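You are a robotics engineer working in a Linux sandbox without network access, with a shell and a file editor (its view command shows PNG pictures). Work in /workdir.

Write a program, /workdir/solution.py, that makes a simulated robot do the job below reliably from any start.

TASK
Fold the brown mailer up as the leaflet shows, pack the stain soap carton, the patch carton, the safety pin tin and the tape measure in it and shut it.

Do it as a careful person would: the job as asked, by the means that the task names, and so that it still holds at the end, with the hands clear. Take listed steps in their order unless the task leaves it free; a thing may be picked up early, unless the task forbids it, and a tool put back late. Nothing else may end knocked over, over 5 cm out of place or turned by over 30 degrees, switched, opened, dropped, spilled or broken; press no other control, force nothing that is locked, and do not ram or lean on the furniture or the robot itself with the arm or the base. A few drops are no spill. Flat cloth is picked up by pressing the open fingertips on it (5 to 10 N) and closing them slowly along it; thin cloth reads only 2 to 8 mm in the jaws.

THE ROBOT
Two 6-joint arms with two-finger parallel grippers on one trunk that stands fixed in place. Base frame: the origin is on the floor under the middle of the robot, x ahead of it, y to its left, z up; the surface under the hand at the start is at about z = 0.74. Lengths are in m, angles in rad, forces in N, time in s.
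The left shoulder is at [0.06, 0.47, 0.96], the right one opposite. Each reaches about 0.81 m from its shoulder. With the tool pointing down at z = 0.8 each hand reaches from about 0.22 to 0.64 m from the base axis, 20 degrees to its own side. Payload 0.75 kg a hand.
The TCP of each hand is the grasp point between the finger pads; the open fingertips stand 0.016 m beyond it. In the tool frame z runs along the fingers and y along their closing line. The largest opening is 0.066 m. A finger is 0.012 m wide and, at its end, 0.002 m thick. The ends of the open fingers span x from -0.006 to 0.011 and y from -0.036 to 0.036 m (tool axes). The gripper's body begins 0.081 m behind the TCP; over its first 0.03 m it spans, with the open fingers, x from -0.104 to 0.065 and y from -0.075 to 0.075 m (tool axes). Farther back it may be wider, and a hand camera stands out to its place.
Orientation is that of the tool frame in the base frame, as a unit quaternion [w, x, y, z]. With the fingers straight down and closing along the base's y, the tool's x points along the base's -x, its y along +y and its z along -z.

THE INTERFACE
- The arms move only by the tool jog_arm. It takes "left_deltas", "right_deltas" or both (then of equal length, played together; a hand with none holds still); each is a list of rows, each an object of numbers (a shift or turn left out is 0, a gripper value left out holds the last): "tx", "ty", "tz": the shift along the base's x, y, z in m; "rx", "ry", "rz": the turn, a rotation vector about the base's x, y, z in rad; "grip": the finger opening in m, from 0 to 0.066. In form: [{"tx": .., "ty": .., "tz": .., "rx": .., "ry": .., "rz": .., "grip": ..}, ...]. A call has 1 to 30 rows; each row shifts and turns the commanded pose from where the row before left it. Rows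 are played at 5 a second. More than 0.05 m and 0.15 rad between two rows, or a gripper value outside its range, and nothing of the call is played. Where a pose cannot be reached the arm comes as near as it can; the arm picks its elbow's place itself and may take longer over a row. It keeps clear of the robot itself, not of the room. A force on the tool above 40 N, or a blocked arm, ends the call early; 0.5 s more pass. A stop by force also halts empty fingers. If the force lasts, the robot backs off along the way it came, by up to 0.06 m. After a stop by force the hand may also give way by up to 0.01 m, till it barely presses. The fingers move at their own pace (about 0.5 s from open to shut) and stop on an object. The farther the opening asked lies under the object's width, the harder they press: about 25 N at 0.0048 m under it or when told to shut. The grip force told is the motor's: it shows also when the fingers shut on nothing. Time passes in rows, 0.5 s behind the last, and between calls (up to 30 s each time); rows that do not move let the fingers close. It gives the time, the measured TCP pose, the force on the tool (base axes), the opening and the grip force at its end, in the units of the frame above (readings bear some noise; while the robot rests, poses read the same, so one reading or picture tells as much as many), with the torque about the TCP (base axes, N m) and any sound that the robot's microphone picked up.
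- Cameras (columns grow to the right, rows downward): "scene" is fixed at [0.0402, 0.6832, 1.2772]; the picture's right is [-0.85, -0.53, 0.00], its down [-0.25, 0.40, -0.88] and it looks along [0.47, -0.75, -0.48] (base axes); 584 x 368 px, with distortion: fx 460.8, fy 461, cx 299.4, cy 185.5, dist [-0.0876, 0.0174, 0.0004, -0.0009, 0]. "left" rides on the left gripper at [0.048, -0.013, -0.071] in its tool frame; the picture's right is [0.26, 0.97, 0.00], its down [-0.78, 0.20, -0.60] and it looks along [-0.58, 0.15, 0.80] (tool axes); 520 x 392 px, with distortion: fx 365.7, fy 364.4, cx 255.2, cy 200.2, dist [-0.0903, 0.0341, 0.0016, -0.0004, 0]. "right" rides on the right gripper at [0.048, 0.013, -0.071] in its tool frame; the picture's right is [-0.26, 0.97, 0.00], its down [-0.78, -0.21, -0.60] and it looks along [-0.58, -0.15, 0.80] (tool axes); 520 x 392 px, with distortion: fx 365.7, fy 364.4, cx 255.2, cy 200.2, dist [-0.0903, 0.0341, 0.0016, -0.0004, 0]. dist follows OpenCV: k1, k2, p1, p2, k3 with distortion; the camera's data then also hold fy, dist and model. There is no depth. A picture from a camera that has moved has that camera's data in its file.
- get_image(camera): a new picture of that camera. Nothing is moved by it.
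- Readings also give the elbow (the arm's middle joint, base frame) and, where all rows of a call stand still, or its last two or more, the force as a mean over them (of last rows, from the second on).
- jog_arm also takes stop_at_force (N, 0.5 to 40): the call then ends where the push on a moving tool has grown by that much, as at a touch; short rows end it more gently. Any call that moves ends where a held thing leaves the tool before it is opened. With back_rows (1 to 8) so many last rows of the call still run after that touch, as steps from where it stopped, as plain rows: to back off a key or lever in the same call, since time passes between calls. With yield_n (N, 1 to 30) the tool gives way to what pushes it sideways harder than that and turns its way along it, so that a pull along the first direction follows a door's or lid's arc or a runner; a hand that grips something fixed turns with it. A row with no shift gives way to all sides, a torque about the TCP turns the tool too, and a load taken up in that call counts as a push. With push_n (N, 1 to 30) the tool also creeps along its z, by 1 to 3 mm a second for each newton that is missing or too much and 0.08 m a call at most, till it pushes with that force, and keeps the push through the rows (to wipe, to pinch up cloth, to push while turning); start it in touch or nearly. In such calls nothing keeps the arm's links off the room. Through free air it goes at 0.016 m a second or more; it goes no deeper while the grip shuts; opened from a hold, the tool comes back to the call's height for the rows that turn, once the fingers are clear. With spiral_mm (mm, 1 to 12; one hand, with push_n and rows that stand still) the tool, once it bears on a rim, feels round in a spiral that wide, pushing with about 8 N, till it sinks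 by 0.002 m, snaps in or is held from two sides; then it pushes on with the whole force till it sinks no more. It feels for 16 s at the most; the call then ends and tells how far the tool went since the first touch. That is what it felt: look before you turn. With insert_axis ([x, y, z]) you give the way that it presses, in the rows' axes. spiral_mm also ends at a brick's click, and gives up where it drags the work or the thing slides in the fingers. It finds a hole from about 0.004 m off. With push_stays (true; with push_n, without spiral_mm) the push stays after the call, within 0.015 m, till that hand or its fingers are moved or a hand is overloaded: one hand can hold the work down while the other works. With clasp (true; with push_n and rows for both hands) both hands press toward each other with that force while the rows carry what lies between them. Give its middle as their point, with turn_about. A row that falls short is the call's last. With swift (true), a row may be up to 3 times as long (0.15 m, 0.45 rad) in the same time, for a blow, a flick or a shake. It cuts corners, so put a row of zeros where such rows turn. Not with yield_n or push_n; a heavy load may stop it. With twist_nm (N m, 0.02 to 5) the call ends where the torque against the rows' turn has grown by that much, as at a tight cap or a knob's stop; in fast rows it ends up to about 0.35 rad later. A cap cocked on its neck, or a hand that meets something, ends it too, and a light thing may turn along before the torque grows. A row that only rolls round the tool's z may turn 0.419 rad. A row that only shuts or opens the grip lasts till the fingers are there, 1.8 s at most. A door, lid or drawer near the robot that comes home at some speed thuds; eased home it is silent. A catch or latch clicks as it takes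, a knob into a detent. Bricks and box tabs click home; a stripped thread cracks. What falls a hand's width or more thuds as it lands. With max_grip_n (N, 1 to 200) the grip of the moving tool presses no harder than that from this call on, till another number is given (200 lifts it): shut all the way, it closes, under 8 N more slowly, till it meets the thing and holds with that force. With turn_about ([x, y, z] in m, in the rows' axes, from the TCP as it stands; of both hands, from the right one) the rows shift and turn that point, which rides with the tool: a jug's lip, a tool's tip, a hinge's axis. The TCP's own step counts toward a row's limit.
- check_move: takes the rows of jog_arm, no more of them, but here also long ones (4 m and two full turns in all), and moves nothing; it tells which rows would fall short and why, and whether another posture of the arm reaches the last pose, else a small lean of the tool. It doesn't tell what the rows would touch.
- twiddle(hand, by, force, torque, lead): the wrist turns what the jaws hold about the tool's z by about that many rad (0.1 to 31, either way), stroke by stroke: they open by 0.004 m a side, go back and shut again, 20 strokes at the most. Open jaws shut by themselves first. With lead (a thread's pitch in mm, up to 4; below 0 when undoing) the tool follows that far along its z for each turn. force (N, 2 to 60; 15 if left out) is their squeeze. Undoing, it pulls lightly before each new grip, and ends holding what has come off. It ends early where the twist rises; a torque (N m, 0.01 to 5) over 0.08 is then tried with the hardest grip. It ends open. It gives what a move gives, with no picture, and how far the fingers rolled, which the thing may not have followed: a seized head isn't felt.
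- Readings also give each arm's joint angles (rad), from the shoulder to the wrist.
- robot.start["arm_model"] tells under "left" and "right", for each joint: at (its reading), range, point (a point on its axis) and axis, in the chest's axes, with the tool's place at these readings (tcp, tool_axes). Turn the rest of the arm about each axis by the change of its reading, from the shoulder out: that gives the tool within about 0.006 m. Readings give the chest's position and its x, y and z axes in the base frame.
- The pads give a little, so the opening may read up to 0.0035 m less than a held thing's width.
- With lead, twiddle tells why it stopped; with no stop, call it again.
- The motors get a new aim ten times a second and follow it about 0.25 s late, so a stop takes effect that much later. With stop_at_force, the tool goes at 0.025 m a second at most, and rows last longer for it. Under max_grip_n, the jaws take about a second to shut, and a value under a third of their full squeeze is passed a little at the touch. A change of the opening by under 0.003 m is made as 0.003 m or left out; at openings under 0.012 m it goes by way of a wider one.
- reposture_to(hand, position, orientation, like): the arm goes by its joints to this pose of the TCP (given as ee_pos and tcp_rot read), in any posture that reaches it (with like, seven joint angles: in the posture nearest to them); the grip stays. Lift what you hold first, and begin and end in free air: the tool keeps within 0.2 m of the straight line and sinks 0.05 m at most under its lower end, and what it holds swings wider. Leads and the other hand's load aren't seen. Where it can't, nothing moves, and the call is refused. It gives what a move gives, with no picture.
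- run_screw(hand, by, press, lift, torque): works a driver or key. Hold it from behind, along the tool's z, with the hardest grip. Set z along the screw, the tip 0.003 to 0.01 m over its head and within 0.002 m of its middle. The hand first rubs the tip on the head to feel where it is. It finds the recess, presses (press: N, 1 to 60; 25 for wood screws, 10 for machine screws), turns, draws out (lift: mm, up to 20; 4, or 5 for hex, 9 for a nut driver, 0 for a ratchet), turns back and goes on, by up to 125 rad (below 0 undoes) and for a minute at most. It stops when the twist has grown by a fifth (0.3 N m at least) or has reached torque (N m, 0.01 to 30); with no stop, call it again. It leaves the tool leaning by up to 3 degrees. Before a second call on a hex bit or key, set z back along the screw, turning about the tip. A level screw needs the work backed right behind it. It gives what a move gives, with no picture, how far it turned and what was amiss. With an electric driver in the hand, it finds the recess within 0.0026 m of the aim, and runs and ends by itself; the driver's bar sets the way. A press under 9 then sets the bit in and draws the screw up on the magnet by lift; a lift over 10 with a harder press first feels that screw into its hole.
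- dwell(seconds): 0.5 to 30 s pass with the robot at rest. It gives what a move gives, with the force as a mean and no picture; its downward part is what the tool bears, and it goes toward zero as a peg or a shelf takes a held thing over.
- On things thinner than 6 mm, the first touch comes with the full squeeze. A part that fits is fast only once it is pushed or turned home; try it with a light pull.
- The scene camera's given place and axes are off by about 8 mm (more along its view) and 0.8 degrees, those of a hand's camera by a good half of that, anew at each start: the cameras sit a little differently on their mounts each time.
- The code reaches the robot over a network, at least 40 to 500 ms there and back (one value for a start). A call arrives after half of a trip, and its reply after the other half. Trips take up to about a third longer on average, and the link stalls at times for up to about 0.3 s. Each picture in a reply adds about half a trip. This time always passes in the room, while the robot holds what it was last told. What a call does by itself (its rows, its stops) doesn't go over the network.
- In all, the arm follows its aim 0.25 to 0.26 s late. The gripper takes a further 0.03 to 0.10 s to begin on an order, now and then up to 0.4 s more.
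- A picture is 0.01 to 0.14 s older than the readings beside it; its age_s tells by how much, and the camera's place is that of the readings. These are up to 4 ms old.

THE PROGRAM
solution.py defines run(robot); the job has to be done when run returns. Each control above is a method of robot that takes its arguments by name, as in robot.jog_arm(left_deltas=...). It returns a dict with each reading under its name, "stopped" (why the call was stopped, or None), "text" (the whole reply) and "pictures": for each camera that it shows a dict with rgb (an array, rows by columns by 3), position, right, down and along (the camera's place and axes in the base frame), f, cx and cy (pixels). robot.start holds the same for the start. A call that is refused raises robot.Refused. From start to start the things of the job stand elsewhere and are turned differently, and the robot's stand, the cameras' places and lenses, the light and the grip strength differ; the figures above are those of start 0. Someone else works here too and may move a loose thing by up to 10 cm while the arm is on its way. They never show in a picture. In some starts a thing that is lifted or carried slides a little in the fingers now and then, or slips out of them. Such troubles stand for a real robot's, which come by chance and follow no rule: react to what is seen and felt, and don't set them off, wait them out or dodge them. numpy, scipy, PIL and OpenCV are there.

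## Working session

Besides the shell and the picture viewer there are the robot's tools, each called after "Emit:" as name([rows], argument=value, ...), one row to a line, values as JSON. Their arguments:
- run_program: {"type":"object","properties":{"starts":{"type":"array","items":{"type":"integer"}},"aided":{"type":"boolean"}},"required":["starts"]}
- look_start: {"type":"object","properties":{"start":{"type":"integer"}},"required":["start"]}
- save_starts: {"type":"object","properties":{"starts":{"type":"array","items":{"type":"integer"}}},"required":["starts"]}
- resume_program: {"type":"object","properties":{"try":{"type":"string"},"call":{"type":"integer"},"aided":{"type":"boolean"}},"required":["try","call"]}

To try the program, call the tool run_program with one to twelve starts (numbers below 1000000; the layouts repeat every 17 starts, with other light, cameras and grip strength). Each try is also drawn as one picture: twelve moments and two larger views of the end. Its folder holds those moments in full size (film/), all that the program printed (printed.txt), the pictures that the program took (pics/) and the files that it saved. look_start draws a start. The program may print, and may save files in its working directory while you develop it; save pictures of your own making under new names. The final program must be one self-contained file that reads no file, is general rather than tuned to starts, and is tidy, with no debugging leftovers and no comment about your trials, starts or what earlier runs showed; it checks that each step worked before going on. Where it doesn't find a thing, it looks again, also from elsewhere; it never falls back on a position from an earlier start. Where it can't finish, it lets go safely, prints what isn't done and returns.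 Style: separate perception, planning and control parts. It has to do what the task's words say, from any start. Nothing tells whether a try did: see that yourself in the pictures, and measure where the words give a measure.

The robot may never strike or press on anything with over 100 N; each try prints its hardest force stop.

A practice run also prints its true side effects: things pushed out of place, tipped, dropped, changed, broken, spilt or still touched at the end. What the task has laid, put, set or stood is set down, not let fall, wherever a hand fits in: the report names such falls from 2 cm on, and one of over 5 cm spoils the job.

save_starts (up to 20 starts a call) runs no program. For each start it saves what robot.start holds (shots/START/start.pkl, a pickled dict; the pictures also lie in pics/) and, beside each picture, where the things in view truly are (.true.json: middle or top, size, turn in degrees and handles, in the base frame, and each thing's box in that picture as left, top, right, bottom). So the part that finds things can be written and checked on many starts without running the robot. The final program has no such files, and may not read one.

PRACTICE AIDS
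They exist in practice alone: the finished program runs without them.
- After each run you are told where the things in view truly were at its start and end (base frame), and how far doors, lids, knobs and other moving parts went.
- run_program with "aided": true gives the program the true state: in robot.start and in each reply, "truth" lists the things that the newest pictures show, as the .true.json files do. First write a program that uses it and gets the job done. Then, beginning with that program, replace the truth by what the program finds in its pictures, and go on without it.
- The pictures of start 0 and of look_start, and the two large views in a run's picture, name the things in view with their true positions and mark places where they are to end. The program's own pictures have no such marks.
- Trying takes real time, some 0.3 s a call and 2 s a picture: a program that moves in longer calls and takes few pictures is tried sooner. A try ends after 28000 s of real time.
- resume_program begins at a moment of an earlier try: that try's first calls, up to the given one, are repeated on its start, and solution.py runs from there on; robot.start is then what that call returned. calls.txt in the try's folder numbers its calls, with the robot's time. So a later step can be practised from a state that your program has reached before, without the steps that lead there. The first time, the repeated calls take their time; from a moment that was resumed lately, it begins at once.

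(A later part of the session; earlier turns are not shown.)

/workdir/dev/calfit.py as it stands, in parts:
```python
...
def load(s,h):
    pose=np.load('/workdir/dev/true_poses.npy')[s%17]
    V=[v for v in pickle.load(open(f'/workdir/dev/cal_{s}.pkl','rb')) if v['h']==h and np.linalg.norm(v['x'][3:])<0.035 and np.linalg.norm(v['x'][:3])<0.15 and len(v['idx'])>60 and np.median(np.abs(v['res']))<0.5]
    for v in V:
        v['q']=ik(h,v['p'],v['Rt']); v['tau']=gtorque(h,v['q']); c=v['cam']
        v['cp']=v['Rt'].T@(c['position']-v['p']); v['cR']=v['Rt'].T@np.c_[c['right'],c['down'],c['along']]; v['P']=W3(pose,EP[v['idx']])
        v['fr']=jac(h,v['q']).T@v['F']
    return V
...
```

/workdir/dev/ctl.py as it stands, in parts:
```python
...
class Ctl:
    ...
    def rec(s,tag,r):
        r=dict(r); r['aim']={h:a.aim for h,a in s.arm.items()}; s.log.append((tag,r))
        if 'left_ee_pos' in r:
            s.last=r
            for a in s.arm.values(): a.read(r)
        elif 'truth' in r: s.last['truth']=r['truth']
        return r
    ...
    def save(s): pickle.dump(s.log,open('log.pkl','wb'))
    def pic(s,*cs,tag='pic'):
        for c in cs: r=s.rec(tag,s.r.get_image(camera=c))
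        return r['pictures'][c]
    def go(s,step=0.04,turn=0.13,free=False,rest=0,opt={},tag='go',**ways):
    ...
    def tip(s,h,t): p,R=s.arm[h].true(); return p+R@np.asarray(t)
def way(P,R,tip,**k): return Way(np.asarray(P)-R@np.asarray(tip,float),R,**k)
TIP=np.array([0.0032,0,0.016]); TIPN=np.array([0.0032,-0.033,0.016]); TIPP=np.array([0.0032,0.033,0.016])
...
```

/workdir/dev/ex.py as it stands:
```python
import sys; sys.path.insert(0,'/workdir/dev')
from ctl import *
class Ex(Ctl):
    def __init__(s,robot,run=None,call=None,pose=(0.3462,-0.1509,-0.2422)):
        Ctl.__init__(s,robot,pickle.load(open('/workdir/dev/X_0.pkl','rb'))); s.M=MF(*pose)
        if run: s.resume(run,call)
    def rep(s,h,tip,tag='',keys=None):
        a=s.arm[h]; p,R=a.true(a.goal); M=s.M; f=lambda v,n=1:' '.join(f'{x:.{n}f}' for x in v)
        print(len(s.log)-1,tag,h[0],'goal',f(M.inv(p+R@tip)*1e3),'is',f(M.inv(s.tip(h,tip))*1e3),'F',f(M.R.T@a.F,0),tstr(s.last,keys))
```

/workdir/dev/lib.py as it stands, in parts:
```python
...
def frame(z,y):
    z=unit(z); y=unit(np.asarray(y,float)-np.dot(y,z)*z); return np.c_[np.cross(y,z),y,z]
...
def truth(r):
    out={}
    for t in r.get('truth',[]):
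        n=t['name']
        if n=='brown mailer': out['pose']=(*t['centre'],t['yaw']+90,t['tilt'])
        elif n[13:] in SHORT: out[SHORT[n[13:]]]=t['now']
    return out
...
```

Emit:
resume_program(try="runs/008_start0", call=7, aided=true)

```text
start 0: the program ran to its end; ended at 42 s after 14 calls; force stops 0; side effects: kit mailer is still touched; picture: runs/012_start0/film.png
truly, at the start (base frame, m): brown mailer middle [0.346, -0.151, 0.741], turned -104.0 degrees; stain soap carton middle [0.353, 0.232, 0.757], turned 0.0 degrees; brown mailer inside top [0.35, -0.152, 0.743], turned -104.0 degrees; patch carton middle [0.475, 0.148, 0.756], turned 0.0 degrees; safety pin tin middle [0.353, 0.148, 0.757], turned -90.0 degrees; tape measure middle [0.477, 0.232, 0.756], turned 0.0 degrees; brown mailer front wall middle [0.251, -0.127, 0.741], turned to 0.0 degrees (shut 90.0, open 0.0); brown mailer left outer wall middle [0.379, -0.02, 0.741], turned to 0.0 degrees (shut 90.0, open 0.0); brown mailer back wall middle [0.441, -0.174, 0.741], turned to -0.0 degrees (shut 90.0, open 0.0); brown mailer left front ear middle [0.283, -0.002, 0.741], turned to -0.0 degrees (shut 90.0, open 0.0); brown mailer left wall top middle [0.387, 0.014, 0.741], turned to 0.0 degrees (shut 90.0, open 0.0); brown mailer left back ear middle [0.471, -0.048, 0.741], turned to 0.0 degrees (shut 90.0, open 0.0); brown mailer left inner wall middle [0.395, 0.047, 0.741], turned to 0.0 degrees (shut 90.0, open 0.0); brown mailer right outer wall middle [0.314, -0.282, 0.741], turned to 0.0 degrees (shut 90.0, open 0.0); brown mailer right back ear middle [0.409, -0.3, 0.741], turned to 0.0 degrees (shut 90.0, open 0.0); brown mailer right wall top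 middle [0.305, -0.316, 0.741], turned to 0.0 degrees (shut 90.0, open 0.0)
truly, at the end (base frame, m): brown mailer middle [0.347, -0.151, 0.741], turned -103.0 degrees; stain soap carton middle [0.353, 0.232, 0.757], turned 0.0 degrees; brown mailer inside top [0.351, -0.152, 0.743], turned -103.0 degrees; patch carton middle [0.475, 0.148, 0.756], turned 0.0 degrees; safety pin tin middle [0.353, 0.148, 0.757], turned -90.0 degrees; tape measure middle [0.477, 0.232, 0.756], turned 0.0 degrees; brown mailer left outer wall middle [0.378, -0.019, 0.742], turned to 0.0 degrees (shut 90.0, open 0.0); brown mailer right back ear middle [0.411, -0.299, 0.742], turned to 1.3 degrees (shut 90.0, open 0.0); brown mailer left wall top middle [0.386, 0.015, 0.742], turned to -0.0 degrees (shut 90.0, open 0.0); brown mailer back wall middle [0.443, -0.173, 0.741], turned to 0.0 degrees (shut 90.0, open 0.0); brown mailer left back ear middle [0.471, -0.047, 0.742], turned to 0.0 degrees (shut 90.0, open 0.0); brown mailer front wall middle [0.252, -0.128, 0.742], turned to 0.0 degrees (shut 90.0, open 0.0); brown mailer left front ear middle [0.283, -0.002, 0.742], turned to 0.0 degrees (shut 90.0, open 0.0); brown mailer right outer wall middle [0.316, -0.282, 0.741], turned to -0.0 degrees (shut 90.0, open 0.0); brown mailer right wall top middle [0.308, -0.316, 0.741], turned to 0.0 degrees (shut 90.0, open 0.0); brown mailer right lid wing middle [0.511, -0.308, 0.742], turned to 0.0 degrees (shut 90.0, open 0.0)
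truly, parts that move: brown mailer front wall turns from 90 (shut) to 0 (open) degrees: 0 at the start, 0 to 0 on the way, 0 at the end; brown mailer left outer wall turns from 90 (shut) to 0 (open) degrees: 0 at the start, 0 to 0 on the way, 0 at the end; brown mailer back wall turns from 90 (shut) to 0 (open) degrees: -0 at the start, -0 to -0 on the way, 0 at the end; brown mailer left front ear turns from 90 (shut) to 0 (open) degrees: -0 at the start, -0 to -0 on the way, 0 at the end; brown mailer left wall top turns from 90 (shut) to 0 (open) degrees: 0 at the start, 0 to 0 on the way, -0 at the end; brown mailer left back ear turns from 90 (shut) to 0 (open) degrees: 0 at the start, 0 to 0 on the way, 0 at the end; brown mailer left inner wall turns from 90 (shut) to 0 (open) degrees: 0 at the start, 0 to 0 on the way, 0 at the end; brown mailer right outer wall turns from 90 (shut) to 0 (open) degrees: 0 at the start, 0 to 0 on the way, -0 at the end
10  r goal 91.0 -165.0 0.5 is 87.4 -167.1 -0.2 F -4 -5 8 pose=(0.346, -0.151, 0.741, -14.0, 0)
11  r goal 91.0 -159.0 0.5 is 87.6 -166.6 0.1 F -9 -11 13 pose=(0.346, -0.151, 0.741, -14.0, 0)
12  r goal 91.0 -159.0 0.5 is 87.8 -166.7 -0.0 F -9 -12 14 pose=(0.346, -0.151, 0.741, -14.0, 0)
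13  r goal 91.0 -158.9 4.6 is 93.5 -159.1 4.1 F 0 -3 -3 pose=(0.347, -0.151, 0.741, -13.0, 0) rbe=2.1
14  r goal 91.0 -157.1 10.6 is 91.4 -153.8 10.1 F -0 -1 -3 pose=(0.347, -0.151, 0.741, -13.0, 0) rbe=1.3
15  r goal 91.0 -152.6 25.0 is 90.4 -151.1 23.2 F -0 -1 -3 pose=(0.347, -0.151, 0.741, -13.0, 0) rbe=1.3
16  r goal 91.0 -141.0 41.5 is 90.4 -140.5 39.0 F -0 -0 -3 pose=(0.347, -0.151, 0.741, -13.0, 0) rbe=1.3
17  r goal 91.0 -129.0 50.7 is 90.5 -128.8 48.3 F -0 -1 -2 pose=(0.347, -0.151, 0.741, -13.0, 0) rbe=1.3
18  r goal 91.0 -140.0 69.8 is 92.8 -139.6 69.5 F 3 3 -2 pose=(0.347, -0.151, 0.741, -13.0, 0) rbe=1.3
20  r goal 91.0 -165.1 55.1 is 91.2 -164.2 55.4 F 3 1 -1 pose=(0.347, -0.151, 0.741, -13.0, 0) rbe=1.3
```

```bash
cd /workdir; cat > solution.py <<'E'
import sys; sys.path.insert(0,'/workdir/dev')
from ex import *
def run(robot):
    b=Ex(robot,9,22); M=b.M; M.o+=[0.002,0.002,0]
    t=20*D; RR=frame(M.d(0,np.sin(t),-np.cos(t)),M.d(0,1,1))
    def P(a,r,u=0.0): return M.p(u,-0.168-r*np.cos(a*D),0.006+r*np.sin(a*D))
    b.pic('right')
    for a in (42,50,58,66):
        b.go(step=0.004,right=[way(P(a,0.060),RR,TIPN,F=M.d(0,5*np.cos(a*D),-5*np.sin(a*D)))],rest=2); b.rep('right',TIPN)
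    b.go(step=0.01,right=[way(P(a,0.085),RR,TIPN)],rest=2); b.rep('right',TIPN)
    t=35*D; RR=frame(M.d(0,np.sin(t),-np.cos(t)),M.d(0,1,1))
    for top in(70,90,110,130,150):
        T=truth(b.last)
        if T['rt']+T['ri']<10: break
        b.go(step=0.02,right=[way(P(a,0.085),RR,TIPN) for a in (top-30,top/2,top/4,1)]+[way(P(1,0.05),RR,TIPN)])
        b.go(step=0.01,right=[way(P(a,0.05),RR,TIPN) for a in np.linspace(1,top-5,8)],rest=2); b.rep('right',TIPN)
        b.go(step=0.02,right=[way(P(top-5,0.05)+[0,0,0.03],RR,TIPN),way(P(top-30,0.09),RR,TIPN)],rest=2); b.rep('right',TIPN)
    b.go(right=[way(P(top-30,0.09),RR,TIPN)],rest=29); b.rep('right',TIPN)
    b.pic('right')
    b.save()
E
```

```text
(no output)
```

Emit:
resume_program(try="runs/009_start0", call=22, aided=true)

```text
start 0: the program ran to its end; ended at 95 s after 23 calls; force stops 0; side effects: kit mailer is still touched; kit mailer right inner is still touched; picture: runs/013_start0/film.png
truly, at the start (base frame, m): brown mailer middle [0.346, -0.151, 0.741], turned -104.0 degrees; stain soap carton middle [0.353, 0.232, 0.757], turned 0.0 degrees; brown mailer inside top [0.35, -0.152, 0.743], turned -104.0 degrees; patch carton middle [0.475, 0.148, 0.756], turned 0.0 degrees; safety pin tin middle [0.353, 0.148, 0.757], turned -90.0 degrees; tape measure middle [0.477, 0.232, 0.756], turned 0.0 degrees; brown mailer front wall middle [0.251, -0.127, 0.741], turned to 0.0 degrees (shut 90.0, open 0.0); brown mailer left outer wall middle [0.379, -0.02, 0.741], turned to 0.0 degrees (shut 90.0, open 0.0); brown mailer back wall middle [0.441, -0.174, 0.741], turned to -0.0 degrees (shut 90.0, open 0.0); brown mailer left front ear middle [0.283, -0.002, 0.741],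 turned to -0.0 degrees (shut 90.0, open 0.0); brown mailer left wall top middle [0.387, 0.014, 0.741], turned to 0.0 degrees (shut 90.0, open 0.0); brown mailer left back ear middle [0.471, -0.048, 0.741], turned to 0.0 degrees (shut 90.0, open 0.0); brown mailer left inner wall middle [0.395, 0.047, 0.741], turned to 0.0 degrees (shut 90.0, open 0.0); brown mailer right outer wall middle [0.314, -0.282, 0.741], turned to 0.0 degrees (shut 90.0, open 0.0); brown mailer right back ear middle [0.409, -0.3, 0.741], turned to 0.0 degrees (shut 90.0, open 0.0); brown mailer right wall top middle [0.305, -0.316, 0.741], turned to 0.0 degrees (shut 90.0, open 0.0)
truly, at the end (base frame, m): brown mailer middle [0.369, -0.116, 0.741], turned -105.0 degrees; stain soap carton middle [0.359, 0.253, 0.757], turned -2.0 degrees; brown mailer inside top [0.373, -0.117, 0.743], turned -105.0 degrees; patch carton middle [0.478, 0.165, 0.756], turned -3.0 degrees; safety pin tin middle [0.356, 0.169, 0.757], turned -92.0 degrees; tape measure middle [0.483, 0.248, 0.756], turned -3.0 degrees; brown mailer right inner wall middle [0.327, -0.271, 0.802], turned to 7.1 degrees (shut 90.0, open 0.0); brown mailer right wall top middle [0.327, -0.272, 0.768], turned to 65.3 degrees (shut 90.0, open 0.0); brown mailer back wall middle [0.464, -0.141, 0.741], turned to 0.0 degrees (shut 90.0, open 0.0); brown mailer left outer wall middle [0.404, 0.015, 0.742], turned to 0.0 degrees (shut 90.0, open 0.0); brown mailer right outer wall middle [0.334, -0.244, 0.753], turned to 21.1 degrees (shut 90.0, open 0.0); brown mailer front wall middle [0.274, -0.09, 0.742], turned to 0.1 degrees (shut 90.0, open 0.0); brown mailer left back ear middle [0.496, -0.015, 0.742], turned to 0.0 degrees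 (shut 90.0, open 0.0); brown mailer left wall top middle [0.413, 0.048, 0.742], turned to -0.0 degrees (shut 90.0, open 0.0); brown mailer left front ear middle [0.309, 0.035, 0.742], turned to 0.0 degrees (shut 90.0, open 0.0); brown mailer right front ear middle [0.242, -0.216, 0.742], turned to 0.1 degrees (shut 90.0, open 0.0)
truly, parts that move: brown mailer front wall turns from 90 (shut) to 0 (open) degrees: 0 at the start, 0 to 0.1 on the way, 0.1 at the end; brown mailer left outer wall turns from 90 (shut) to 0 (open) degrees: 0 at the start, 0 to 0 on the way, 0 at the end; brown mailer back wall turns from 90 (shut) to 0 (open) degrees: -0 at the start, -0 to -0 on the way, 0 at the end; brown mailer left front ear turns from 90 (shut) to 0 (open) degrees: -0 at the start, -0 to -0 on the way, 0 at the end; brown mailer left wall top turns from 90 (shut) to 0 (open) degrees: 0 at the start, 0 to 0 on the way, -0 at the end; brown mailer left back ear turns from 90 (shut) to 0 (open) degrees: 0 at the start, 0 to 0 on the way, 0 at the end; brown mailer left inner wall turns from 90 (shut) to 0 (open) degrees: 0 at the start, 0 to 0 on the way, -0 at the end; brown mailer right outer wall turns from 90 (shut) to 0 (open) degrees: 0 at the start, -0.1 to 24.8 on the way, 21.1 at the end
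24  r goal -0.0 -212.6 46.1 is -1.0 -217.1 43.9 F -1 -7 -0 pose=(0.348, -0.149, 0.741, -14.0, 0) ri=15.5 rt=22.4 ro=1.9
25  r goal -0.0 -206.6 52.0 is -1.2 -211.2 49.2 F -0 -5 -1 pose=(0.348, -0.149, 0.741, -14.0, 0) ri=16.6 rt=30.9 ro=0.6
26  r goal -0.0 -199.8 56.9 is -1.2 -204.4 54.4 F 0 -5 -1 pose=(0.348, -0.149, 0.741, -14.0, 0) ri=16.8 rt=38.7
27  r goal -0.0 -192.4 60.8 is -1.1 -197.9 58.7 F -2 -7 4 pose=(0.348, -0.149, 0.741, -14.0, 0) ri=18.2 rt=44.0
28  r goal -0.0 -202.6 83.6 is -0.9 -203.2 81.9 F -1 0 -3 pose=(0.348, -0.149, 0.741, -14.0, 0) ri=3.9 rt=17.8
30  r goal -0.0 -189.1 51.3 is -2.4 -191.2 48.4 F -1 -3 -2 pose=(0.348, -0.149, 0.741, -14.0, 0) ri=12.0 rt=35.4 ro=9.6
31  r goal -0.0 -236.9 63.8 is 0.9 -236.0 62.6 F 0 1 1 pose=(0.348, -0.149, 0.741, -14.0, 0) ri=5.0 rt=18.5 ro=2.3
33  r goal -0.0 -172.4 55.8 is -1.1 -175.8 53.5 F -2 -5 0 pose=(0.348, -0.149, 0.741, -14.0, 0) ri=14.9 rt=43.6 ro=15.3
34  r goal -0.0 -213.0 83.9 is 1.9 -212.6 84.0 F 2 1 -2 pose=(0.348, -0.149, 0.741, -14.0, 0) ri=5.1 rt=19.6 ro=6.6
36  r goal -0.0 -155.1 54.3 is 0.3 -159.1 51.7 F -3 -6 3 pose=(0.348, -0.149, 0.741, -14.0, 0) ri=15.3 rt=61.0 ro=21.8
37  r goal -0.0 -183.6 94.6 is -0.3 -182.2 94.2 F 3 2 -1 pose=(0.348, -0.149, 0.741, -14.0, 0) ri=5.5 rt=28.0 ro=10.6
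39  r goal -0.0 -139.3 47.0 is -0.5 -141.6 44.3 F -2 -5 3 pose=(0.348, -0.149, 0.741, -14.0, 0) ri=14.0 rt=103.5 ro=24.8
40  r goal -0.0 -152.4 94.6 is -0.5 -151.5 92.2 F 2 2 -2 pose=(0.348, -0.149, 0.741, -14.0, 0) ri=5.8 rt=51.8 ro=12.1
42  r goal -0.0 -127.1 34.7 is -1.0 -129.4 34.0 F -2 -4 3 pose=(0.369, -0.115, 0.741, -15.0, 0) ri=8.1 rt=71.6 ro=7.0
43  r goal -0.0 -123.0 83.9 is -1.0 -123.5 82.0 F 0 -1 -3 pose=(0.369, -0.115, 0.741, -15.0, 0) ri=7.1 rt=63.6 ro=21.1
44  r goal -0.0 -123.0 83.9 is -0.5 -122.2 83.1 F 1 -1 -2 pose=(0.369, -0.116, 0.741, -15.0, 0) ri=7.1 rt=65.2 ro=21.1
```

```bash
cd /workdir; python3 - <<'E'
import sys; sys.path.insert(0,'dev')
from lib import *
l=pickle.load(open('runs/013_start0/log.pkl','rb'))
for i,(t,r) in enumerate(l):
    if 'left_ee_pos' in r and (i in(7,11,12,13,14,16,17,22) or i>36): print(i,r['time'],r['left_ee_pos'],r['left_wrist_force'],r['right_wrist_force'],truth(r).get('pose'))
E
ls runs/013_start0/film
```

```text
7 10.4 [0.368, -0.0923, 0.762] [1.6, 0.6, 10.2] [-0.3, -0.2, 1.4] (0.346, -0.151, 0.741, -14.0, 0)
11 16.2 [0.368, -0.0923, 0.762] [-0.4, 0.5, 10.9] [-2.1, -1.4, 0.1] (0.346, -0.151, 0.741, -14.0, 0)
12 17.6 [0.3682, -0.0922, 0.762] [0.4, 0.3, 9.8] [-3.0, -4.0, 2.0] (0.346, -0.151, 0.741, -14.0, 0)
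13 19.0 [0.3683, -0.0922, 0.762] [-0.3, 1.9, 9.4] [-4.8, -8.5, 4.7] (0.346, -0.151, 0.741, -14.0, 0)
14 20.4 [0.3689, -0.0915, 0.7618] [0.3, 1.3, 9.6] [-7.0, -14.1, 15.6] (0.347, -0.15, 0.741, -14.0, 0)
16 22.3 [0.3689, -0.0914, 0.7619] [-0.5, 3.6, 9.5] [-6.4, -8.5, 8.2] (0.347, -0.15, 0.741, -14.0, 0)
17 23.7 [0.3694, -0.0907, 0.762] [-0.7, 3.1, 9.4] [-0.9, -7.7, -2.7] (0.348, -0.149, 0.741, -14.0, 0)
22 32.3 [0.3699, -0.0902, 0.7621] [0.6, 2.9, 9.2] [-1.3, -5.8, -1.7] (0.348, -0.149, 0.741, -14.0, 0)
37 68.2 [0.3701, -0.0905, 0.7621] [-1.3, 3.2, 9.5] [3.6, 1.0, -2.2] (0.348, -0.149, 0.741, -14.0, 0)
38 71.6 [0.3701, -0.0905, 0.7621] [-0.4, 1.0, 8.9] [-2.5, -0.1, 1.1] (0.348, -0.149, 0.741, -14.0, 0)
39 75.8 [0.3701, -0.0905, 0.7621] [-1.1, 3.4, 9.6] [-3.0, -4.9, 3.6] (0.348, -0.149, 0.741, -14.0, 0)
40 77.9 [0.3701, -0.0905, 0.7621] [-0.2, 1.9, 8.6] [2.7, 2.0, -1.8] (0.348, -0.149, 0.741, -14.0, 0)
41 81.5 [0.3858, -0.0804, 0.7622] [-1.3, 11.1, 12.2] [-8.4, -20.6, 17.8] (0.37, -0.114, 0.741, -15.0, 0)
42 85.7 [0.3849, -0.0814, 0.7619] [-0.4, 7.3, 10.0] [-3.7, -3.0, 4.0] (0.369, -0.115, 0.741, -15.0, 0)
43 87.5 [0.3847, -0.0817, 0.762] [-0.8, 7.0, 9.6] [0.3, -1.2, -1.7] (0.369, -0.115, 0.741, -15.0, 0)
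44 94.3 [0.3847, -0.0822, 0.7622] [0.4, 5.2, 10.3] [0.2, -1.0, -2.1] (0.369, -0.116, 0.741, -15.0, 0)
00_30s.png
01_36s.png
02_42s.png
03_47s.png
04_52s.png
05_59s.png
06_66s.png
07_72s.png
08_78s.png
09_86s.png
10_94s.png
11_95s.png
```

View /workdir/runs/013_start0/film.png

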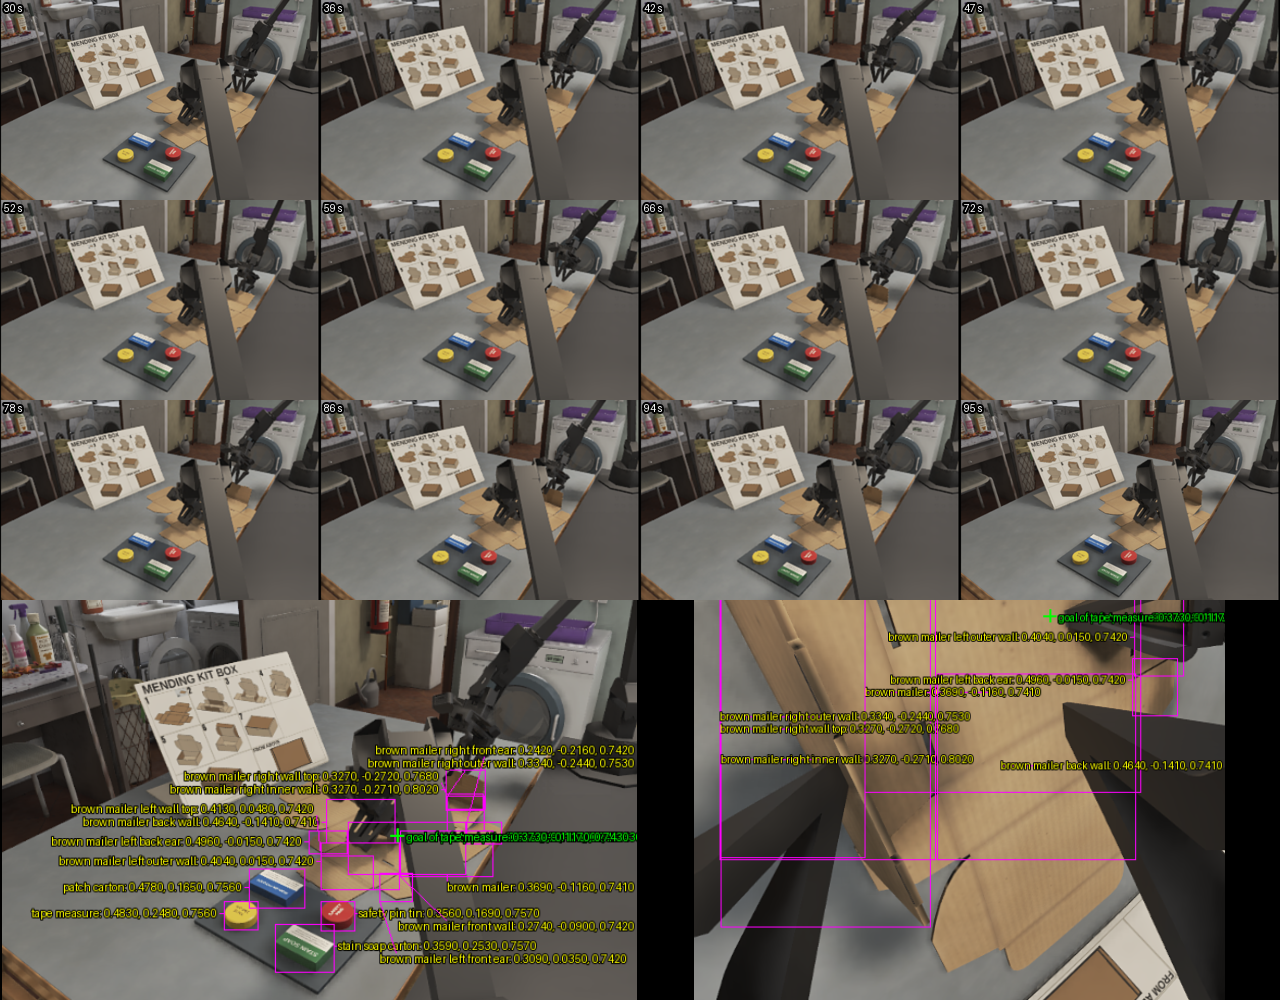

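```bash
cd /workdir
cat > solution.py <<'E'
import sys; sys.path.insert(0,'/workdir/dev')
from ex import *
def run(robot):
    b=Ex(robot); M=b.M
    t=45*D; RL=frame(M.d(0.4*np.sin(t),-0.92*np.sin(t),-np.cos(t)),M.d(0,1,0))
    t=15*D; RR=frame(M.d(0,np.sin(t),-np.cos(t)),M.d(0,1,1))
    def P(a,r,u=0.091): return M.p(u,-0.1-r*np.cos(a*D),0.0005+r*np.sin(a*D))
    H=lambda z,v=0.06,**k:way(M.p(0.091,v,z),RL,TIP,**k)
    b.go(free=True,right=[way(M.p(0.091,-0.166,0.15),RR,TIPN,joint=True)],left=[H(0.15,grip=0,joint=True)])
    for z in(0.06,0.02,0.01):
        b.go(free=True,step=0.015,right=[way(M.p(0.091,-0.166,z),RR,TIPN)],left=[H(z)])
    b.pic('scene','right')
    b.go(step=0.004,left=[H(0.003),H(0.003,F=(0,0,-12))],right=[way(P(0,0.066),RR,TIPN),way(P(0,0.066),RR,TIPN,F=(0,0,-2))],rest=2); b.rep('left',TIP); b.rep('right',TIPN)
    v=M.inv(b.tip('right',TIPN))[1]; gap=-0.160-v
    b.go(step=0.002,left=[H(0.003,0.06-gap,F=M.d(0,-9,-12))],rest=2); b.rep('left',TIP); b.rep('right',TIPN)
    M.o-=M.d(0,gap,0)
    b.go(step=0.002,right=[way(P(0,0.060),RR,TIPN,F=M.d(0,5,0))],rest=2); b.rep('right',TIPN)
    for a0,a1 in((0,5),(5,10),(10,25),(25,45),(45,60)):
        b.go(step=0.004,right=[way(P(a,0.059),RR,TIPN,F=M.d(0,5*np.cos(a*D),-5*np.sin(a*D))) for a in np.linspace(a0,a1,4)],rest=2); b.rep('right',TIPN)
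    b.go(step=0.01,right=[way(P(60,0.08),RR,TIPN)],rest=2); b.rep('right',TIPN)
    b.pic('right')
    b.save()
E
```

```text
(no output)
```

Emit:
run_program(starts=[0], aided=true)

```text
start 0: the program ran to its end; ended at 29 s after 16 calls; force stops 0; side effects: kit mailer back is still touched; picture: runs/014_start0/film.png
truly, at the start (base frame, m): brown mailer middle [0.346, -0.151, 0.741], turned -104.0 degrees; stain soap carton middle [0.353, 0.232, 0.757], turned 0.0 degrees; brown mailer inside top [0.35, -0.152, 0.743], turned -104.0 degrees; patch carton middle [0.475, 0.148, 0.756], turned 0.0 degrees; safety pin tin middle [0.353, 0.148, 0.757], turned -90.0 degrees; tape measure middle [0.477, 0.232, 0.756], turned 0.0 degrees; brown mailer front wall middle [0.251, -0.127, 0.741], turned to 0.0 degrees (shut 90.0, open 0.0); brown mailer left outer wall middle [0.379, -0.02, 0.741], turned to 0.0 degrees (shut 90.0, open 0.0); brown mailer back wall middle [0.441, -0.174, 0.741], turned to -0.0 degrees (shut 90.0, open 0.0); brown mailer left front ear middle [0.283, -0.002, 0.741], turned to -0.0 degrees (shut 90.0, open 0.0); brown mailer left wall top middle [0.387, 0.014, 0.741], turned to 0.0 degrees (shut 90.0, open 0.0); brown mailer left back ear middle [0.471, -0.048, 0.741], turned to 0.0 degrees (shut 90.0, open 0.0); brown mailer left inner wall middle [0.395, 0.047, 0.741], turned to 0.0 degrees (shut 90.0, open 0.0); brown mailer right outer wall middle [0.314, -0.282, 0.741], turned to 0.0 degrees (shut 90.0, open 0.0); brown mailer right back ear middle [0.409, -0.3, 0.741], turned to 0.0 degrees (shut 90.0, open 0.0); brown mailer right wall top middle [0.305, -0.316, 0.741], turned to 0.0 degrees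 (shut 90.0, open 0.0)
truly, at the end (base frame, m): brown mailer middle [0.347, -0.159, 0.742], turned -104.0 degrees; stain soap carton middle [0.353, 0.232, 0.757], turned 0.0 degrees; patch carton middle [0.475, 0.148, 0.756], turned 0.0 degrees; safety pin tin middle [0.353, 0.148, 0.757], turned -90.0 degrees; tape measure middle [0.477, 0.232, 0.756], turned 0.0 degrees; brown mailer left back ear middle [0.472, -0.056, 0.742], turned to 0.0 degrees (shut 90.0, open 0.0); brown mailer back wall middle [0.442, -0.183, 0.741], turned to -0.0 degrees (shut 90.0, open 0.0); brown mailer right back ear middle [0.409, -0.308, 0.742], turned to 1.0 degrees (shut 90.0, open 0.0); brown mailer left outer wall middle [0.379, -0.028, 0.742], turned to 0.0 degrees (shut 90.0, open 0.0); brown mailer left lid wing middle [0.565, -0.094, 0.742], turned to 0.0 degrees (shut 90.0, open 0.0); brown mailer lid middle [0.535, -0.206, 0.741], turned to 0.0 degrees (shut 90.0, open 0.0); brown mailer right outer wall middle [0.314, -0.29, 0.742], turned to -0.0 degrees (shut 90.0, open 0.0); brown mailer left wall top middle [0.387, 0.006, 0.742], turned to -0.0 degrees (shut 90.0, open 0.0); brown mailer right lid wing middle [0.509, -0.319, 0.742], turned to 0.0 degrees (shut 90.0, open 0.0); brown mailer right wall top middle [0.306, -0.324, 0.742], turned to 0.0 degrees (shut 90.0, open 0.0); brown mailer right inner wall middle [0.297, -0.357, 0.742], turned to -0.0 degrees (shut 90.0, open 0.0)
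truly, parts that move: brown mailer front wall turns from 90 (shut) to 0 (open) degrees: 0 at the start, 0 to 0 on the way, 0 at the end; brown mailer left outer wall turns from 90 (shut) to 0 (open) degrees: 0 at the start, 0 to 0 on the way, 0 at the end; brown mailer back wall turns from 90 (shut) to 0 (open) degrees: -0 at the start, -0 to -0 on the way, -0 at the end; brown mailer left front ear turns from 90 (shut) to 0 (open) degrees: -0 at the start, -0 to -0 on the way, -0 at the end; brown mailer left wall top turns from 90 (shut) to 0 (open) degrees: 0 at the start, 0 to 0 on the way, -0 at the end; brown mailer left back ear turns from 90 (shut) to 0 (open) degrees: 0 at the start, 0 to 0 on the way, 0 at the end; brown mailer left inner wall turns from 90 (shut) to 0 (open) degrees: 0 at the start, 0 to 0 on the way, 0 at the end; brown mailer right outer wall turns from 90 (shut) to 0 (open) degrees: 0 at the start, 0 to 0 on the way, -0 at the end
7  l goal 91.0 60.0 3.0 is 92.3 59.4 4.0 F 0 1 8 pose=(0.346, -0.151, 0.742, -14.0, 0)
7  r goal 91.0 -166.0 0.5 is 86.9 -169.3 0.2 F -3 -5 11 pose=(0.346, -0.151, 0.742, -14.0, 0)
8  l goal 91.0 50.7 3.0 is 94.3 53.6 4.1 F -5 6 8 pose=(0.347, -0.158, 0.742, -14.0, 0)
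8  r goal 91.0 -166.0 0.5 is 86.7 -169.3 0.2 F -5 -5 13 pose=(0.347, -0.158, 0.742, -14.0, 0)
9  r goal 91.0 -160.0 0.5 is 86.7 -160.0 0.4 F -3 -2 6 pose=(0.347, -0.158, 0.742, -14.0, 0)
10  r goal 91.0 -158.8 5.6 is 88.4 -158.1 3.6 F -1 -3 -3 pose=(0.347, -0.158, 0.742, -14.0, 0) rbe=1.6
11  r goal 91.0 -158.1 10.7 is 91.3 -154.7 10.3 F 0 -0 -3 pose=(0.347, -0.159, 0.742, -14.0, 0) rbe=1.0
12  r goal 91.0 -153.5 25.4 is 89.5 -150.7 23.4 F -0 -1 -3 pose=(0.347, -0.159, 0.742, -14.0, 0) rbe=1.0
13  r goal 91.0 -141.7 42.2 is 88.3 -140.2 39.5 F -0 -1 -3 pose=(0.347, -0.159, 0.742, -14.0, 0) rbe=1.0
14  r goal 91.0 -129.5 51.6 is 87.8 -129.5 48.1 F -1 -1 -3 pose=(0.347, -0.159, 0.742, -14.0, 0) rbe=1.0
15  r goal 91.0 -140.0 69.8 is 90.8 -138.5 68.9 F 3 2 -2 pose=(0.347, -0.159, 0.742, -14.0, 0) rbe=1.0
```

```bash
cd /workdir; cat > solution.py <<'E'
import sys; sys.path.insert(0,'/workdir/dev')
from ex import *
def run(robot):
    b=Ex(robot,14,8); M=b.M
    t=45*D; RL=frame(M.d(0.4*np.sin(t),-0.92*np.sin(t),-np.cos(t)),M.d(0,1,0))
    t=15*D; RR=frame(M.d(0,np.sin(t),-np.cos(t)),M.d(0,1,1))
    def P(a,r,u=0.091): return M.p(u,-0.1-r*np.cos(a*D),0.0005+r*np.sin(a*D))
    H=lambda z,v=0.06,**k:way(M.p(0.091,v,z),RL,TIP,**k)
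    b.go(step=0.002,left=[H(0.003,0.046,F=M.d(0,-12,-16))],rest=2); b.rep('left',TIP); b.rep('right',TIPN)
    M.o-=M.d(0,0.009,0)
    b.go(step=0.002,right=[way(P(0,0.060),RR,TIPN,F=M.d(0,10,-2))],rest=2); b.rep('right',TIPN)
    for a0,a1 in((0,3),(3,6),(6,10),(10,25),(25,45),(45,60)):
        b.go(step=0.004,right=[way(P(a,0.058),RR,TIPN,F=M.d(0,10*np.cos(a*D),-7*np.sin(a*D))) for a in np.linspace(a0,a1,4)],rest=2); b.rep('right',TIPN)
    b.go(step=0.01,right=[way(P(60,0.08),RR,TIPN)],rest=2); b.rep('right',TIPN)
    b.pic('right')
    b.save()
E
```

```text
(no output)
```

Emit:
resume_program(try="runs/014_start0", call=8, aided=true)

```text
start 0: the program ran to its end; ended at 33 s after 10 calls; force stops 0; side effects: kit mailer back is still touched; picture: runs/015_start0/film.png
truly, at the start (base frame, m): brown mailer middle [0.346, -0.151, 0.741], turned -104.0 degrees; stain soap carton middle [0.353, 0.232, 0.757], turned 0.0 degrees; brown mailer inside top [0.35, -0.152, 0.743], turned -104.0 degrees; patch carton middle [0.475, 0.148, 0.756], turned 0.0 degrees; safety pin tin middle [0.353, 0.148, 0.757], turned -90.0 degrees; tape measure middle [0.477, 0.232, 0.756], turned 0.0 degrees; brown mailer front wall middle [0.251, -0.127, 0.741], turned to 0.0 degrees (shut 90.0, open 0.0); brown mailer left outer wall middle [0.379, -0.02, 0.741], turned to 0.0 degrees (shut 90.0, open 0.0); brown mailer back wall middle [0.441, -0.174, 0.741], turned to -0.0 degrees (shut 90.0, open 0.0); brown mailer left front ear middle [0.283, -0.002, 0.741], turned to -0.0 degrees (shut 90.0, open 0.0); brown mailer left wall top middle [0.387, 0.014, 0.741], turned to 0.0 degrees (shut 90.0, open 0.0); brown mailer left back ear middle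 [0.471, -0.048, 0.741], turned to 0.0 degrees (shut 90.0, open 0.0); brown mailer left inner wall middle [0.395, 0.047, 0.741], turned to 0.0 degrees (shut 90.0, open 0.0); brown mailer right outer wall middle [0.314, -0.282, 0.741], turned to 0.0 degrees (shut 90.0, open 0.0); brown mailer right back ear middle [0.409, -0.3, 0.741], turned to 0.0 degrees (shut 90.0, open 0.0); brown mailer right wall top middle [0.305, -0.316, 0.741], turned to 0.0 degrees (shut 90.0, open 0.0)
truly, at the end (base frame, m): brown mailer middle [0.348, -0.163, 0.742], turned -103.0 degrees; stain soap carton middle [0.353, 0.232, 0.757], turned 0.0 degrees; patch carton middle [0.475, 0.148, 0.756], turned 0.0 degrees; safety pin tin middle [0.353, 0.148, 0.757], turned -90.0 degrees; tape measure middle [0.477, 0.232, 0.756], turned 0.0 degrees; brown mailer left back ear middle [0.471, -0.057, 0.742], turned to 0.0 degrees (shut 90.0, open 0.0); brown mailer back wall middle [0.444, -0.184, 0.741], turned to -0.0 degrees (shut 90.0, open 0.0); brown mailer right back ear middle [0.414, -0.308, 0.753], turned to 22.4 degrees (shut 90.0, open 0.0); brown mailer left outer wall middle [0.378, -0.031, 0.742], turned to 0.0 degrees (shut 90.0, open 0.0); brown mailer left lid wing middle [0.565, -0.093, 0.742], turned to 0.0 degrees (shut 90.0, open 0.0); brown mailer lid middle [0.538, -0.205, 0.742], turned to 0.0 degrees (shut 90.0, open 0.0); brown mailer right outer wall middle [0.318, -0.294, 0.742], turned to 0.0 degrees (shut 90.0, open 0.0); brown mailer left wall top middle [0.386, 0.003, 0.742], turned to -0.0 degrees (shut 90.0, open 0.0); brown mailer right wall top middle [0.311, -0.328, 0.742], turned to 0.0 degrees (shut 90.0, open 0.0); brown mailer right lid wing middle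 [0.514, -0.319, 0.742], turned to 0.0 degrees (shut 90.0, open 0.0); brown mailer right inner wall middle [0.303, -0.362, 0.742], turned to -0.0 degrees (shut 90.0, open 0.0)
truly, parts that move: brown mailer front wall turns from 90 (shut) to 0 (open) degrees: 0 at the start, 0 to 0 on the way, 0 at the end; brown mailer left outer wall turns from 90 (shut) to 0 (open) degrees: 0 at the start, 0 to 0 on the way, 0 at the end; brown mailer back wall turns from 90 (shut) to 0 (open) degrees: -0 at the start, -0 to -0 on the way, -0 at the end; brown mailer left front ear turns from 90 (shut) to 0 (open) degrees: -0 at the start, -0 to -0 on the way, -0 at the end; brown mailer left wall top turns from 90 (shut) to 0 (open) degrees: 0 at the start, 0 to 0 on the way, -0 at the end; brown mailer left back ear turns from 90 (shut) to 0 (open) degrees: 0 at the start, 0 to 0 on the way, 0 at the end; brown mailer left inner wall turns from 90 (shut) to 0 (open) degrees: 0 at the start, 0 to 0 on the way, 0 at the end; brown mailer right outer wall turns from 90 (shut) to 0 (open) degrees: 0 at the start, 0 to 0 on the way, 0 at the end
9  l goal 91.0 46.0 3.0 is 94.6 49.8 3.5 F -6 10 12 pose=(0.346, -0.16, 0.742, -14.0, 0)
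9  r goal 91.0 -166.0 0.5 is 86.8 -169.2 0.4 F -4 -5 11 pose=(0.346, -0.16, 0.742, -14.0, 0)
10  r goal 91.0 -160.0 0.5 is 86.9 -160.0 0.6 F -4 -5 6 pose=(0.346, -0.16, 0.742, -14.0, 0)
11  r goal 91.0 -157.9 3.5 is 91.4 -159.6 2.1 F -1 -7 -3 pose=(0.348, -0.162, 0.742, -13.0, 0) rbe=1.3
12  r goal 91.0 -157.7 6.6 is 91.7 -159.6 4.7 F -1 -7 -3 pose=(0.348, -0.162, 0.742, -13.0, 0) rbe=3.6
13  r goal 91.0 -157.1 10.6 is 92.4 -159.1 8.7 F -0 -6 -3 pose=(0.348, -0.162, 0.742, -13.0, 0) rbe=7.3
14  r goal 91.0 -152.6 25.0 is 91.9 -156.2 22.9 F -0 -6 -2 pose=(0.348, -0.162, 0.742, -13.0, 0) rbe=21.0
15  r goal 91.0 -141.0 41.5 is 91.8 -146.9 39.3 F -1 -7 1 pose=(0.348, -0.162, 0.742, -13.0, 0) rbe=38.4
16  r goal 91.0 -129.0 50.7 is 91.5 -137.4 49.0 F -3 -9 6 pose=(0.348, -0.162, 0.742, -13.0, 0) rbe=51.3
17  r goal 91.0 -140.0 69.8 is 90.4 -138.6 69.3 F 3 2 -2 pose=(0.348, -0.162, 0.742, -13.0, 0) rbe=22.4
```

```bash
cd /workdir; cat > solution.py <<'E'
import sys; sys.path.insert(0,'/workdir/dev')
from ex import *
def run(robot):
    b=Ex(robot,15,18,(0.348,-0.1625,-0.228)); M=b.M
    t=30*D; RR=frame(M.d(0,np.sin(t),-np.cos(t)),M.d(0,1,1))
    def P(a,r,u=0.091): return M.p(u,-0.1-r*np.cos(a*D),0.0015+r*np.sin(a*D))
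    K=['rbe','B']; cur=60
    for top,hold in((90,0),(90,15),(130,0),(130,15),(176,0),(176,15)):
        a0=truth(b.last)['rbe']-14
        b.go(step=0.02,right=[way(P(a,0.08),RR,TIPN) for a in np.linspace(cur,a0,4)]+[way(P(a0,0.05),RR,TIPN)])
        b.go(step=0.012,right=[way(P(a,0.05),RR,TIPN) for a in np.linspace(a0,top,10)],rest=2); b.rep('right',TIPN,keys=K)
        if hold: b.rec('dwell',robot.dwell(seconds=hold)); b.rep('right',TIPN,keys=K)
        cur=top*0.4
        b.go(step=0.02,right=[way(P(a,0.05),RR,TIPN) for a in np.linspace(top,cur,5)]+[way(P(cur,0.08),RR,TIPN)],rest=2); b.rep('right',TIPN,'rel',keys=K)
    b.rec('dwell',robot.dwell(seconds=30)); b.rep('right',TIPN,keys=K)
    b.pic('right')
    b.save()
E
```

```text
(no output)
```

Emit:
resume_program(try="runs/015_start0", call=18, aided=true)

```text
start 0: the program ran to its end; ended at 161 s after 23 calls; force stops 0; side effects: kit mailer back is still touched; picture: runs/016_start0/film.png
truly, at the start (base frame, m): brown mailer middle [0.346, -0.151, 0.741], turned -104.0 degrees; stain soap carton middle [0.353, 0.232, 0.757], turned 0.0 degrees; brown mailer inside top [0.35, -0.152, 0.743], turned -104.0 degrees; patch carton middle [0.475, 0.148, 0.756], turned 0.0 degrees; safety pin tin middle [0.353, 0.148, 0.757], turned -90.0 degrees; tape measure middle [0.477, 0.232, 0.756], turned 0.0 degrees; brown mailer front wall middle [0.251, -0.127, 0.741], turned to 0.0 degrees (shut 90.0, open 0.0); brown mailer left outer wall middle [0.379, -0.02, 0.741], turned to 0.0 degrees (shut 90.0, open 0.0); brown mailer back wall middle [0.441, -0.174, 0.741], turned to -0.0 degrees (shut 90.0, open 0.0); brown mailer left front ear middle [0.283, -0.002, 0.741], turned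 to -0.0 degrees (shut 90.0, open 0.0); brown mailer left wall top middle [0.387, 0.014, 0.741], turned to 0.0 degrees (shut 90.0, open 0.0); brown mailer left back ear middle [0.471, -0.048, 0.741], turned to 0.0 degrees (shut 90.0, open 0.0); brown mailer left inner wall middle [0.395, 0.047, 0.741], turned to 0.0 degrees (shut 90.0, open 0.0); brown mailer right outer wall middle [0.314, -0.282, 0.741], turned to 0.0 degrees (shut 90.0, open 0.0); brown mailer right back ear middle [0.409, -0.3, 0.741], turned to 0.0 degrees (shut 90.0, open 0.0); brown mailer right wall top middle [0.305, -0.316, 0.741], turned to 0.0 degrees (shut 90.0, open 0.0)
truly, at the end (base frame, m): brown mailer middle [0.348, -0.165, 0.742], turned -102.0 degrees; stain soap carton middle [0.353, 0.232, 0.757], turned 0.0 degrees; patch carton middle [0.475, 0.148, 0.756], turned 0.0 degrees; safety pin tin middle [0.353, 0.148, 0.757], turned -90.0 degrees; tape measure middle [0.477, 0.232, 0.756], turned 0.0 degrees; brown mailer left back ear middle [0.47, -0.059, 0.742], turned to 0.0 degrees (shut 90.0, open 0.0); brown mailer back wall middle [0.444, -0.186, 0.741], turned to -0.0 degrees (shut 90.0, open 0.0); brown mailer right back ear middle [0.423, -0.276, 0.771], turned to 103.8 degrees (shut 90.0, open 0.0); brown mailer left outer wall middle [0.377, -0.033, 0.742], turned to 0.0 degrees (shut 90.0, open 0.0); brown mailer left lid wing middle [0.564, -0.094, 0.742], turned to 0.0 degrees (shut 90.0, open 0.0); brown mailer lid middle [0.538, -0.206, 0.741], turned to 0.0 degrees (shut 90.0, open 0.0); brown mailer left wall top middle [0.384, 0.001, 0.742], turned to -0.0 degrees (shut 90.0, open 0.0); brown mailer right outer wall middle [0.32, -0.297, 0.742], turned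 to 0.0 degrees (shut 90.0, open 0.0); brown mailer right lid wing middle [0.515, -0.319, 0.742], turned to 0.0 degrees (shut 90.0, open 0.0); brown mailer right wall top middle [0.312, -0.331, 0.742], turned to -0.0 degrees (shut 90.0, open 0.0); brown mailer left inner wall middle [0.391, 0.035, 0.742], turned to -0.0 degrees (shut 90.0, open 0.0)
truly, parts that move: brown mailer front wall turns from 90 (shut) to 0 (open) degrees: 0 at the start, 0 to 0 on the way, 0 at the end; brown mailer left outer wall turns from 90 (shut) to 0 (open) degrees: 0 at the start, 0 to 0 on the way, 0 at the end; brown mailer back wall turns from 90 (shut) to 0 (open) degrees: -0 at the start, -0 to -0 on the way, -0 at the end; brown mailer left front ear turns from 90 (shut) to 0 (open) degrees: -0 at the start, -0 to -0 on the way, -0 at the end; brown mailer left wall top turns from 90 (shut) to 0 (open) degrees: 0 at the start, 0 to 0 on the way, -0 at the end; brown mailer left back ear turns from 90 (shut) to 0 (open) degrees: 0 at the start, 0 to 0 on the way, 0 at the end; brown mailer left inner wall turns from 90 (shut) to 0 (open) degrees: 0 at the start, 0 to 0 on the way, -0 at the end; brown mailer right outer wall turns from 90 (shut) to 0 (open) degrees: 0 at the start, 0 to 0 on the way, 0 at the end
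20  r goal 91.0 -100.0 51.5 is 90.5 -101.7 50.6 F -3 -3 1 rbe=87.6 B=-0.0
21 rel r goal 91.0 -164.7 48.5 is 91.6 -164.6 47.1 F 3 2 -3 rbe=43.8 B=-0.0
23  r goal 91.0 -100.0 51.5 is 90.6 -101.3 49.9 F -3 -3 1 rbe=88.4 B=-0.0
24  r goal 91.0 -100.0 51.5 is 91.8 -99.4 50.3 F -2 -2 1 rbe=91.0 B=-0.0
25 rel r goal 91.0 -164.7 48.5 is 91.8 -163.4 47.1 F 3 2 -3 rbe=52.5 B=-0.0
27  r goal 91.0 -67.9 39.8 is 90.6 -68.5 37.6 F -2 -3 1 rbe=131.8 B=-0.0
28 rel r goal 91.0 -149.3 64.5 is 91.6 -149.7 63.5 F 3 2 -2 rbe=68.2 B=-0.0
30  r goal 91.0 -67.9 39.8 is 89.9 -68.2 37.1 F -3 -3 2 rbe=132.8 B=-0.0
31  r goal 91.0 -67.9 39.8 is 90.9 -66.5 36.9 F -2 -2 1 rbe=134.4 B=-0.0
32 rel r goal 91.0 -149.3 64.5 is 92.8 -148.3 61.7 F 3 2 -2 rbe=79.8 B=-0.0
34  r goal 91.0 -50.1 5.0 is 92.2 -51.2 10.1 F -8 -12 19 B=0.0 rbe=172.0
35 rel r goal 91.0 -126.8 76.9 is 92.1 -126.4 75.9 F 3 2 -2 B=-0.0 rbe=92.7
37  r goal 91.0 -50.1 5.0 is 91.3 -51.3 10.0 F -9 -11 17 B=-0.0 rbe=172.0
38  r goal 91.0 -50.1 5.0 is 92.7 -50.7 10.0 F -9 -12 17 B=-0.0 rbe=172.0
39 rel r goal 91.0 -126.8 76.9 is 90.9 -126.4 76.5 F 3 2 -2 B=-0.0 rbe=103.8
40  r goal 91.0 -126.8 76.9 is 90.2 -128.1 77.7 F 2 1 -2 B=-0.0 rbe=103.8
```

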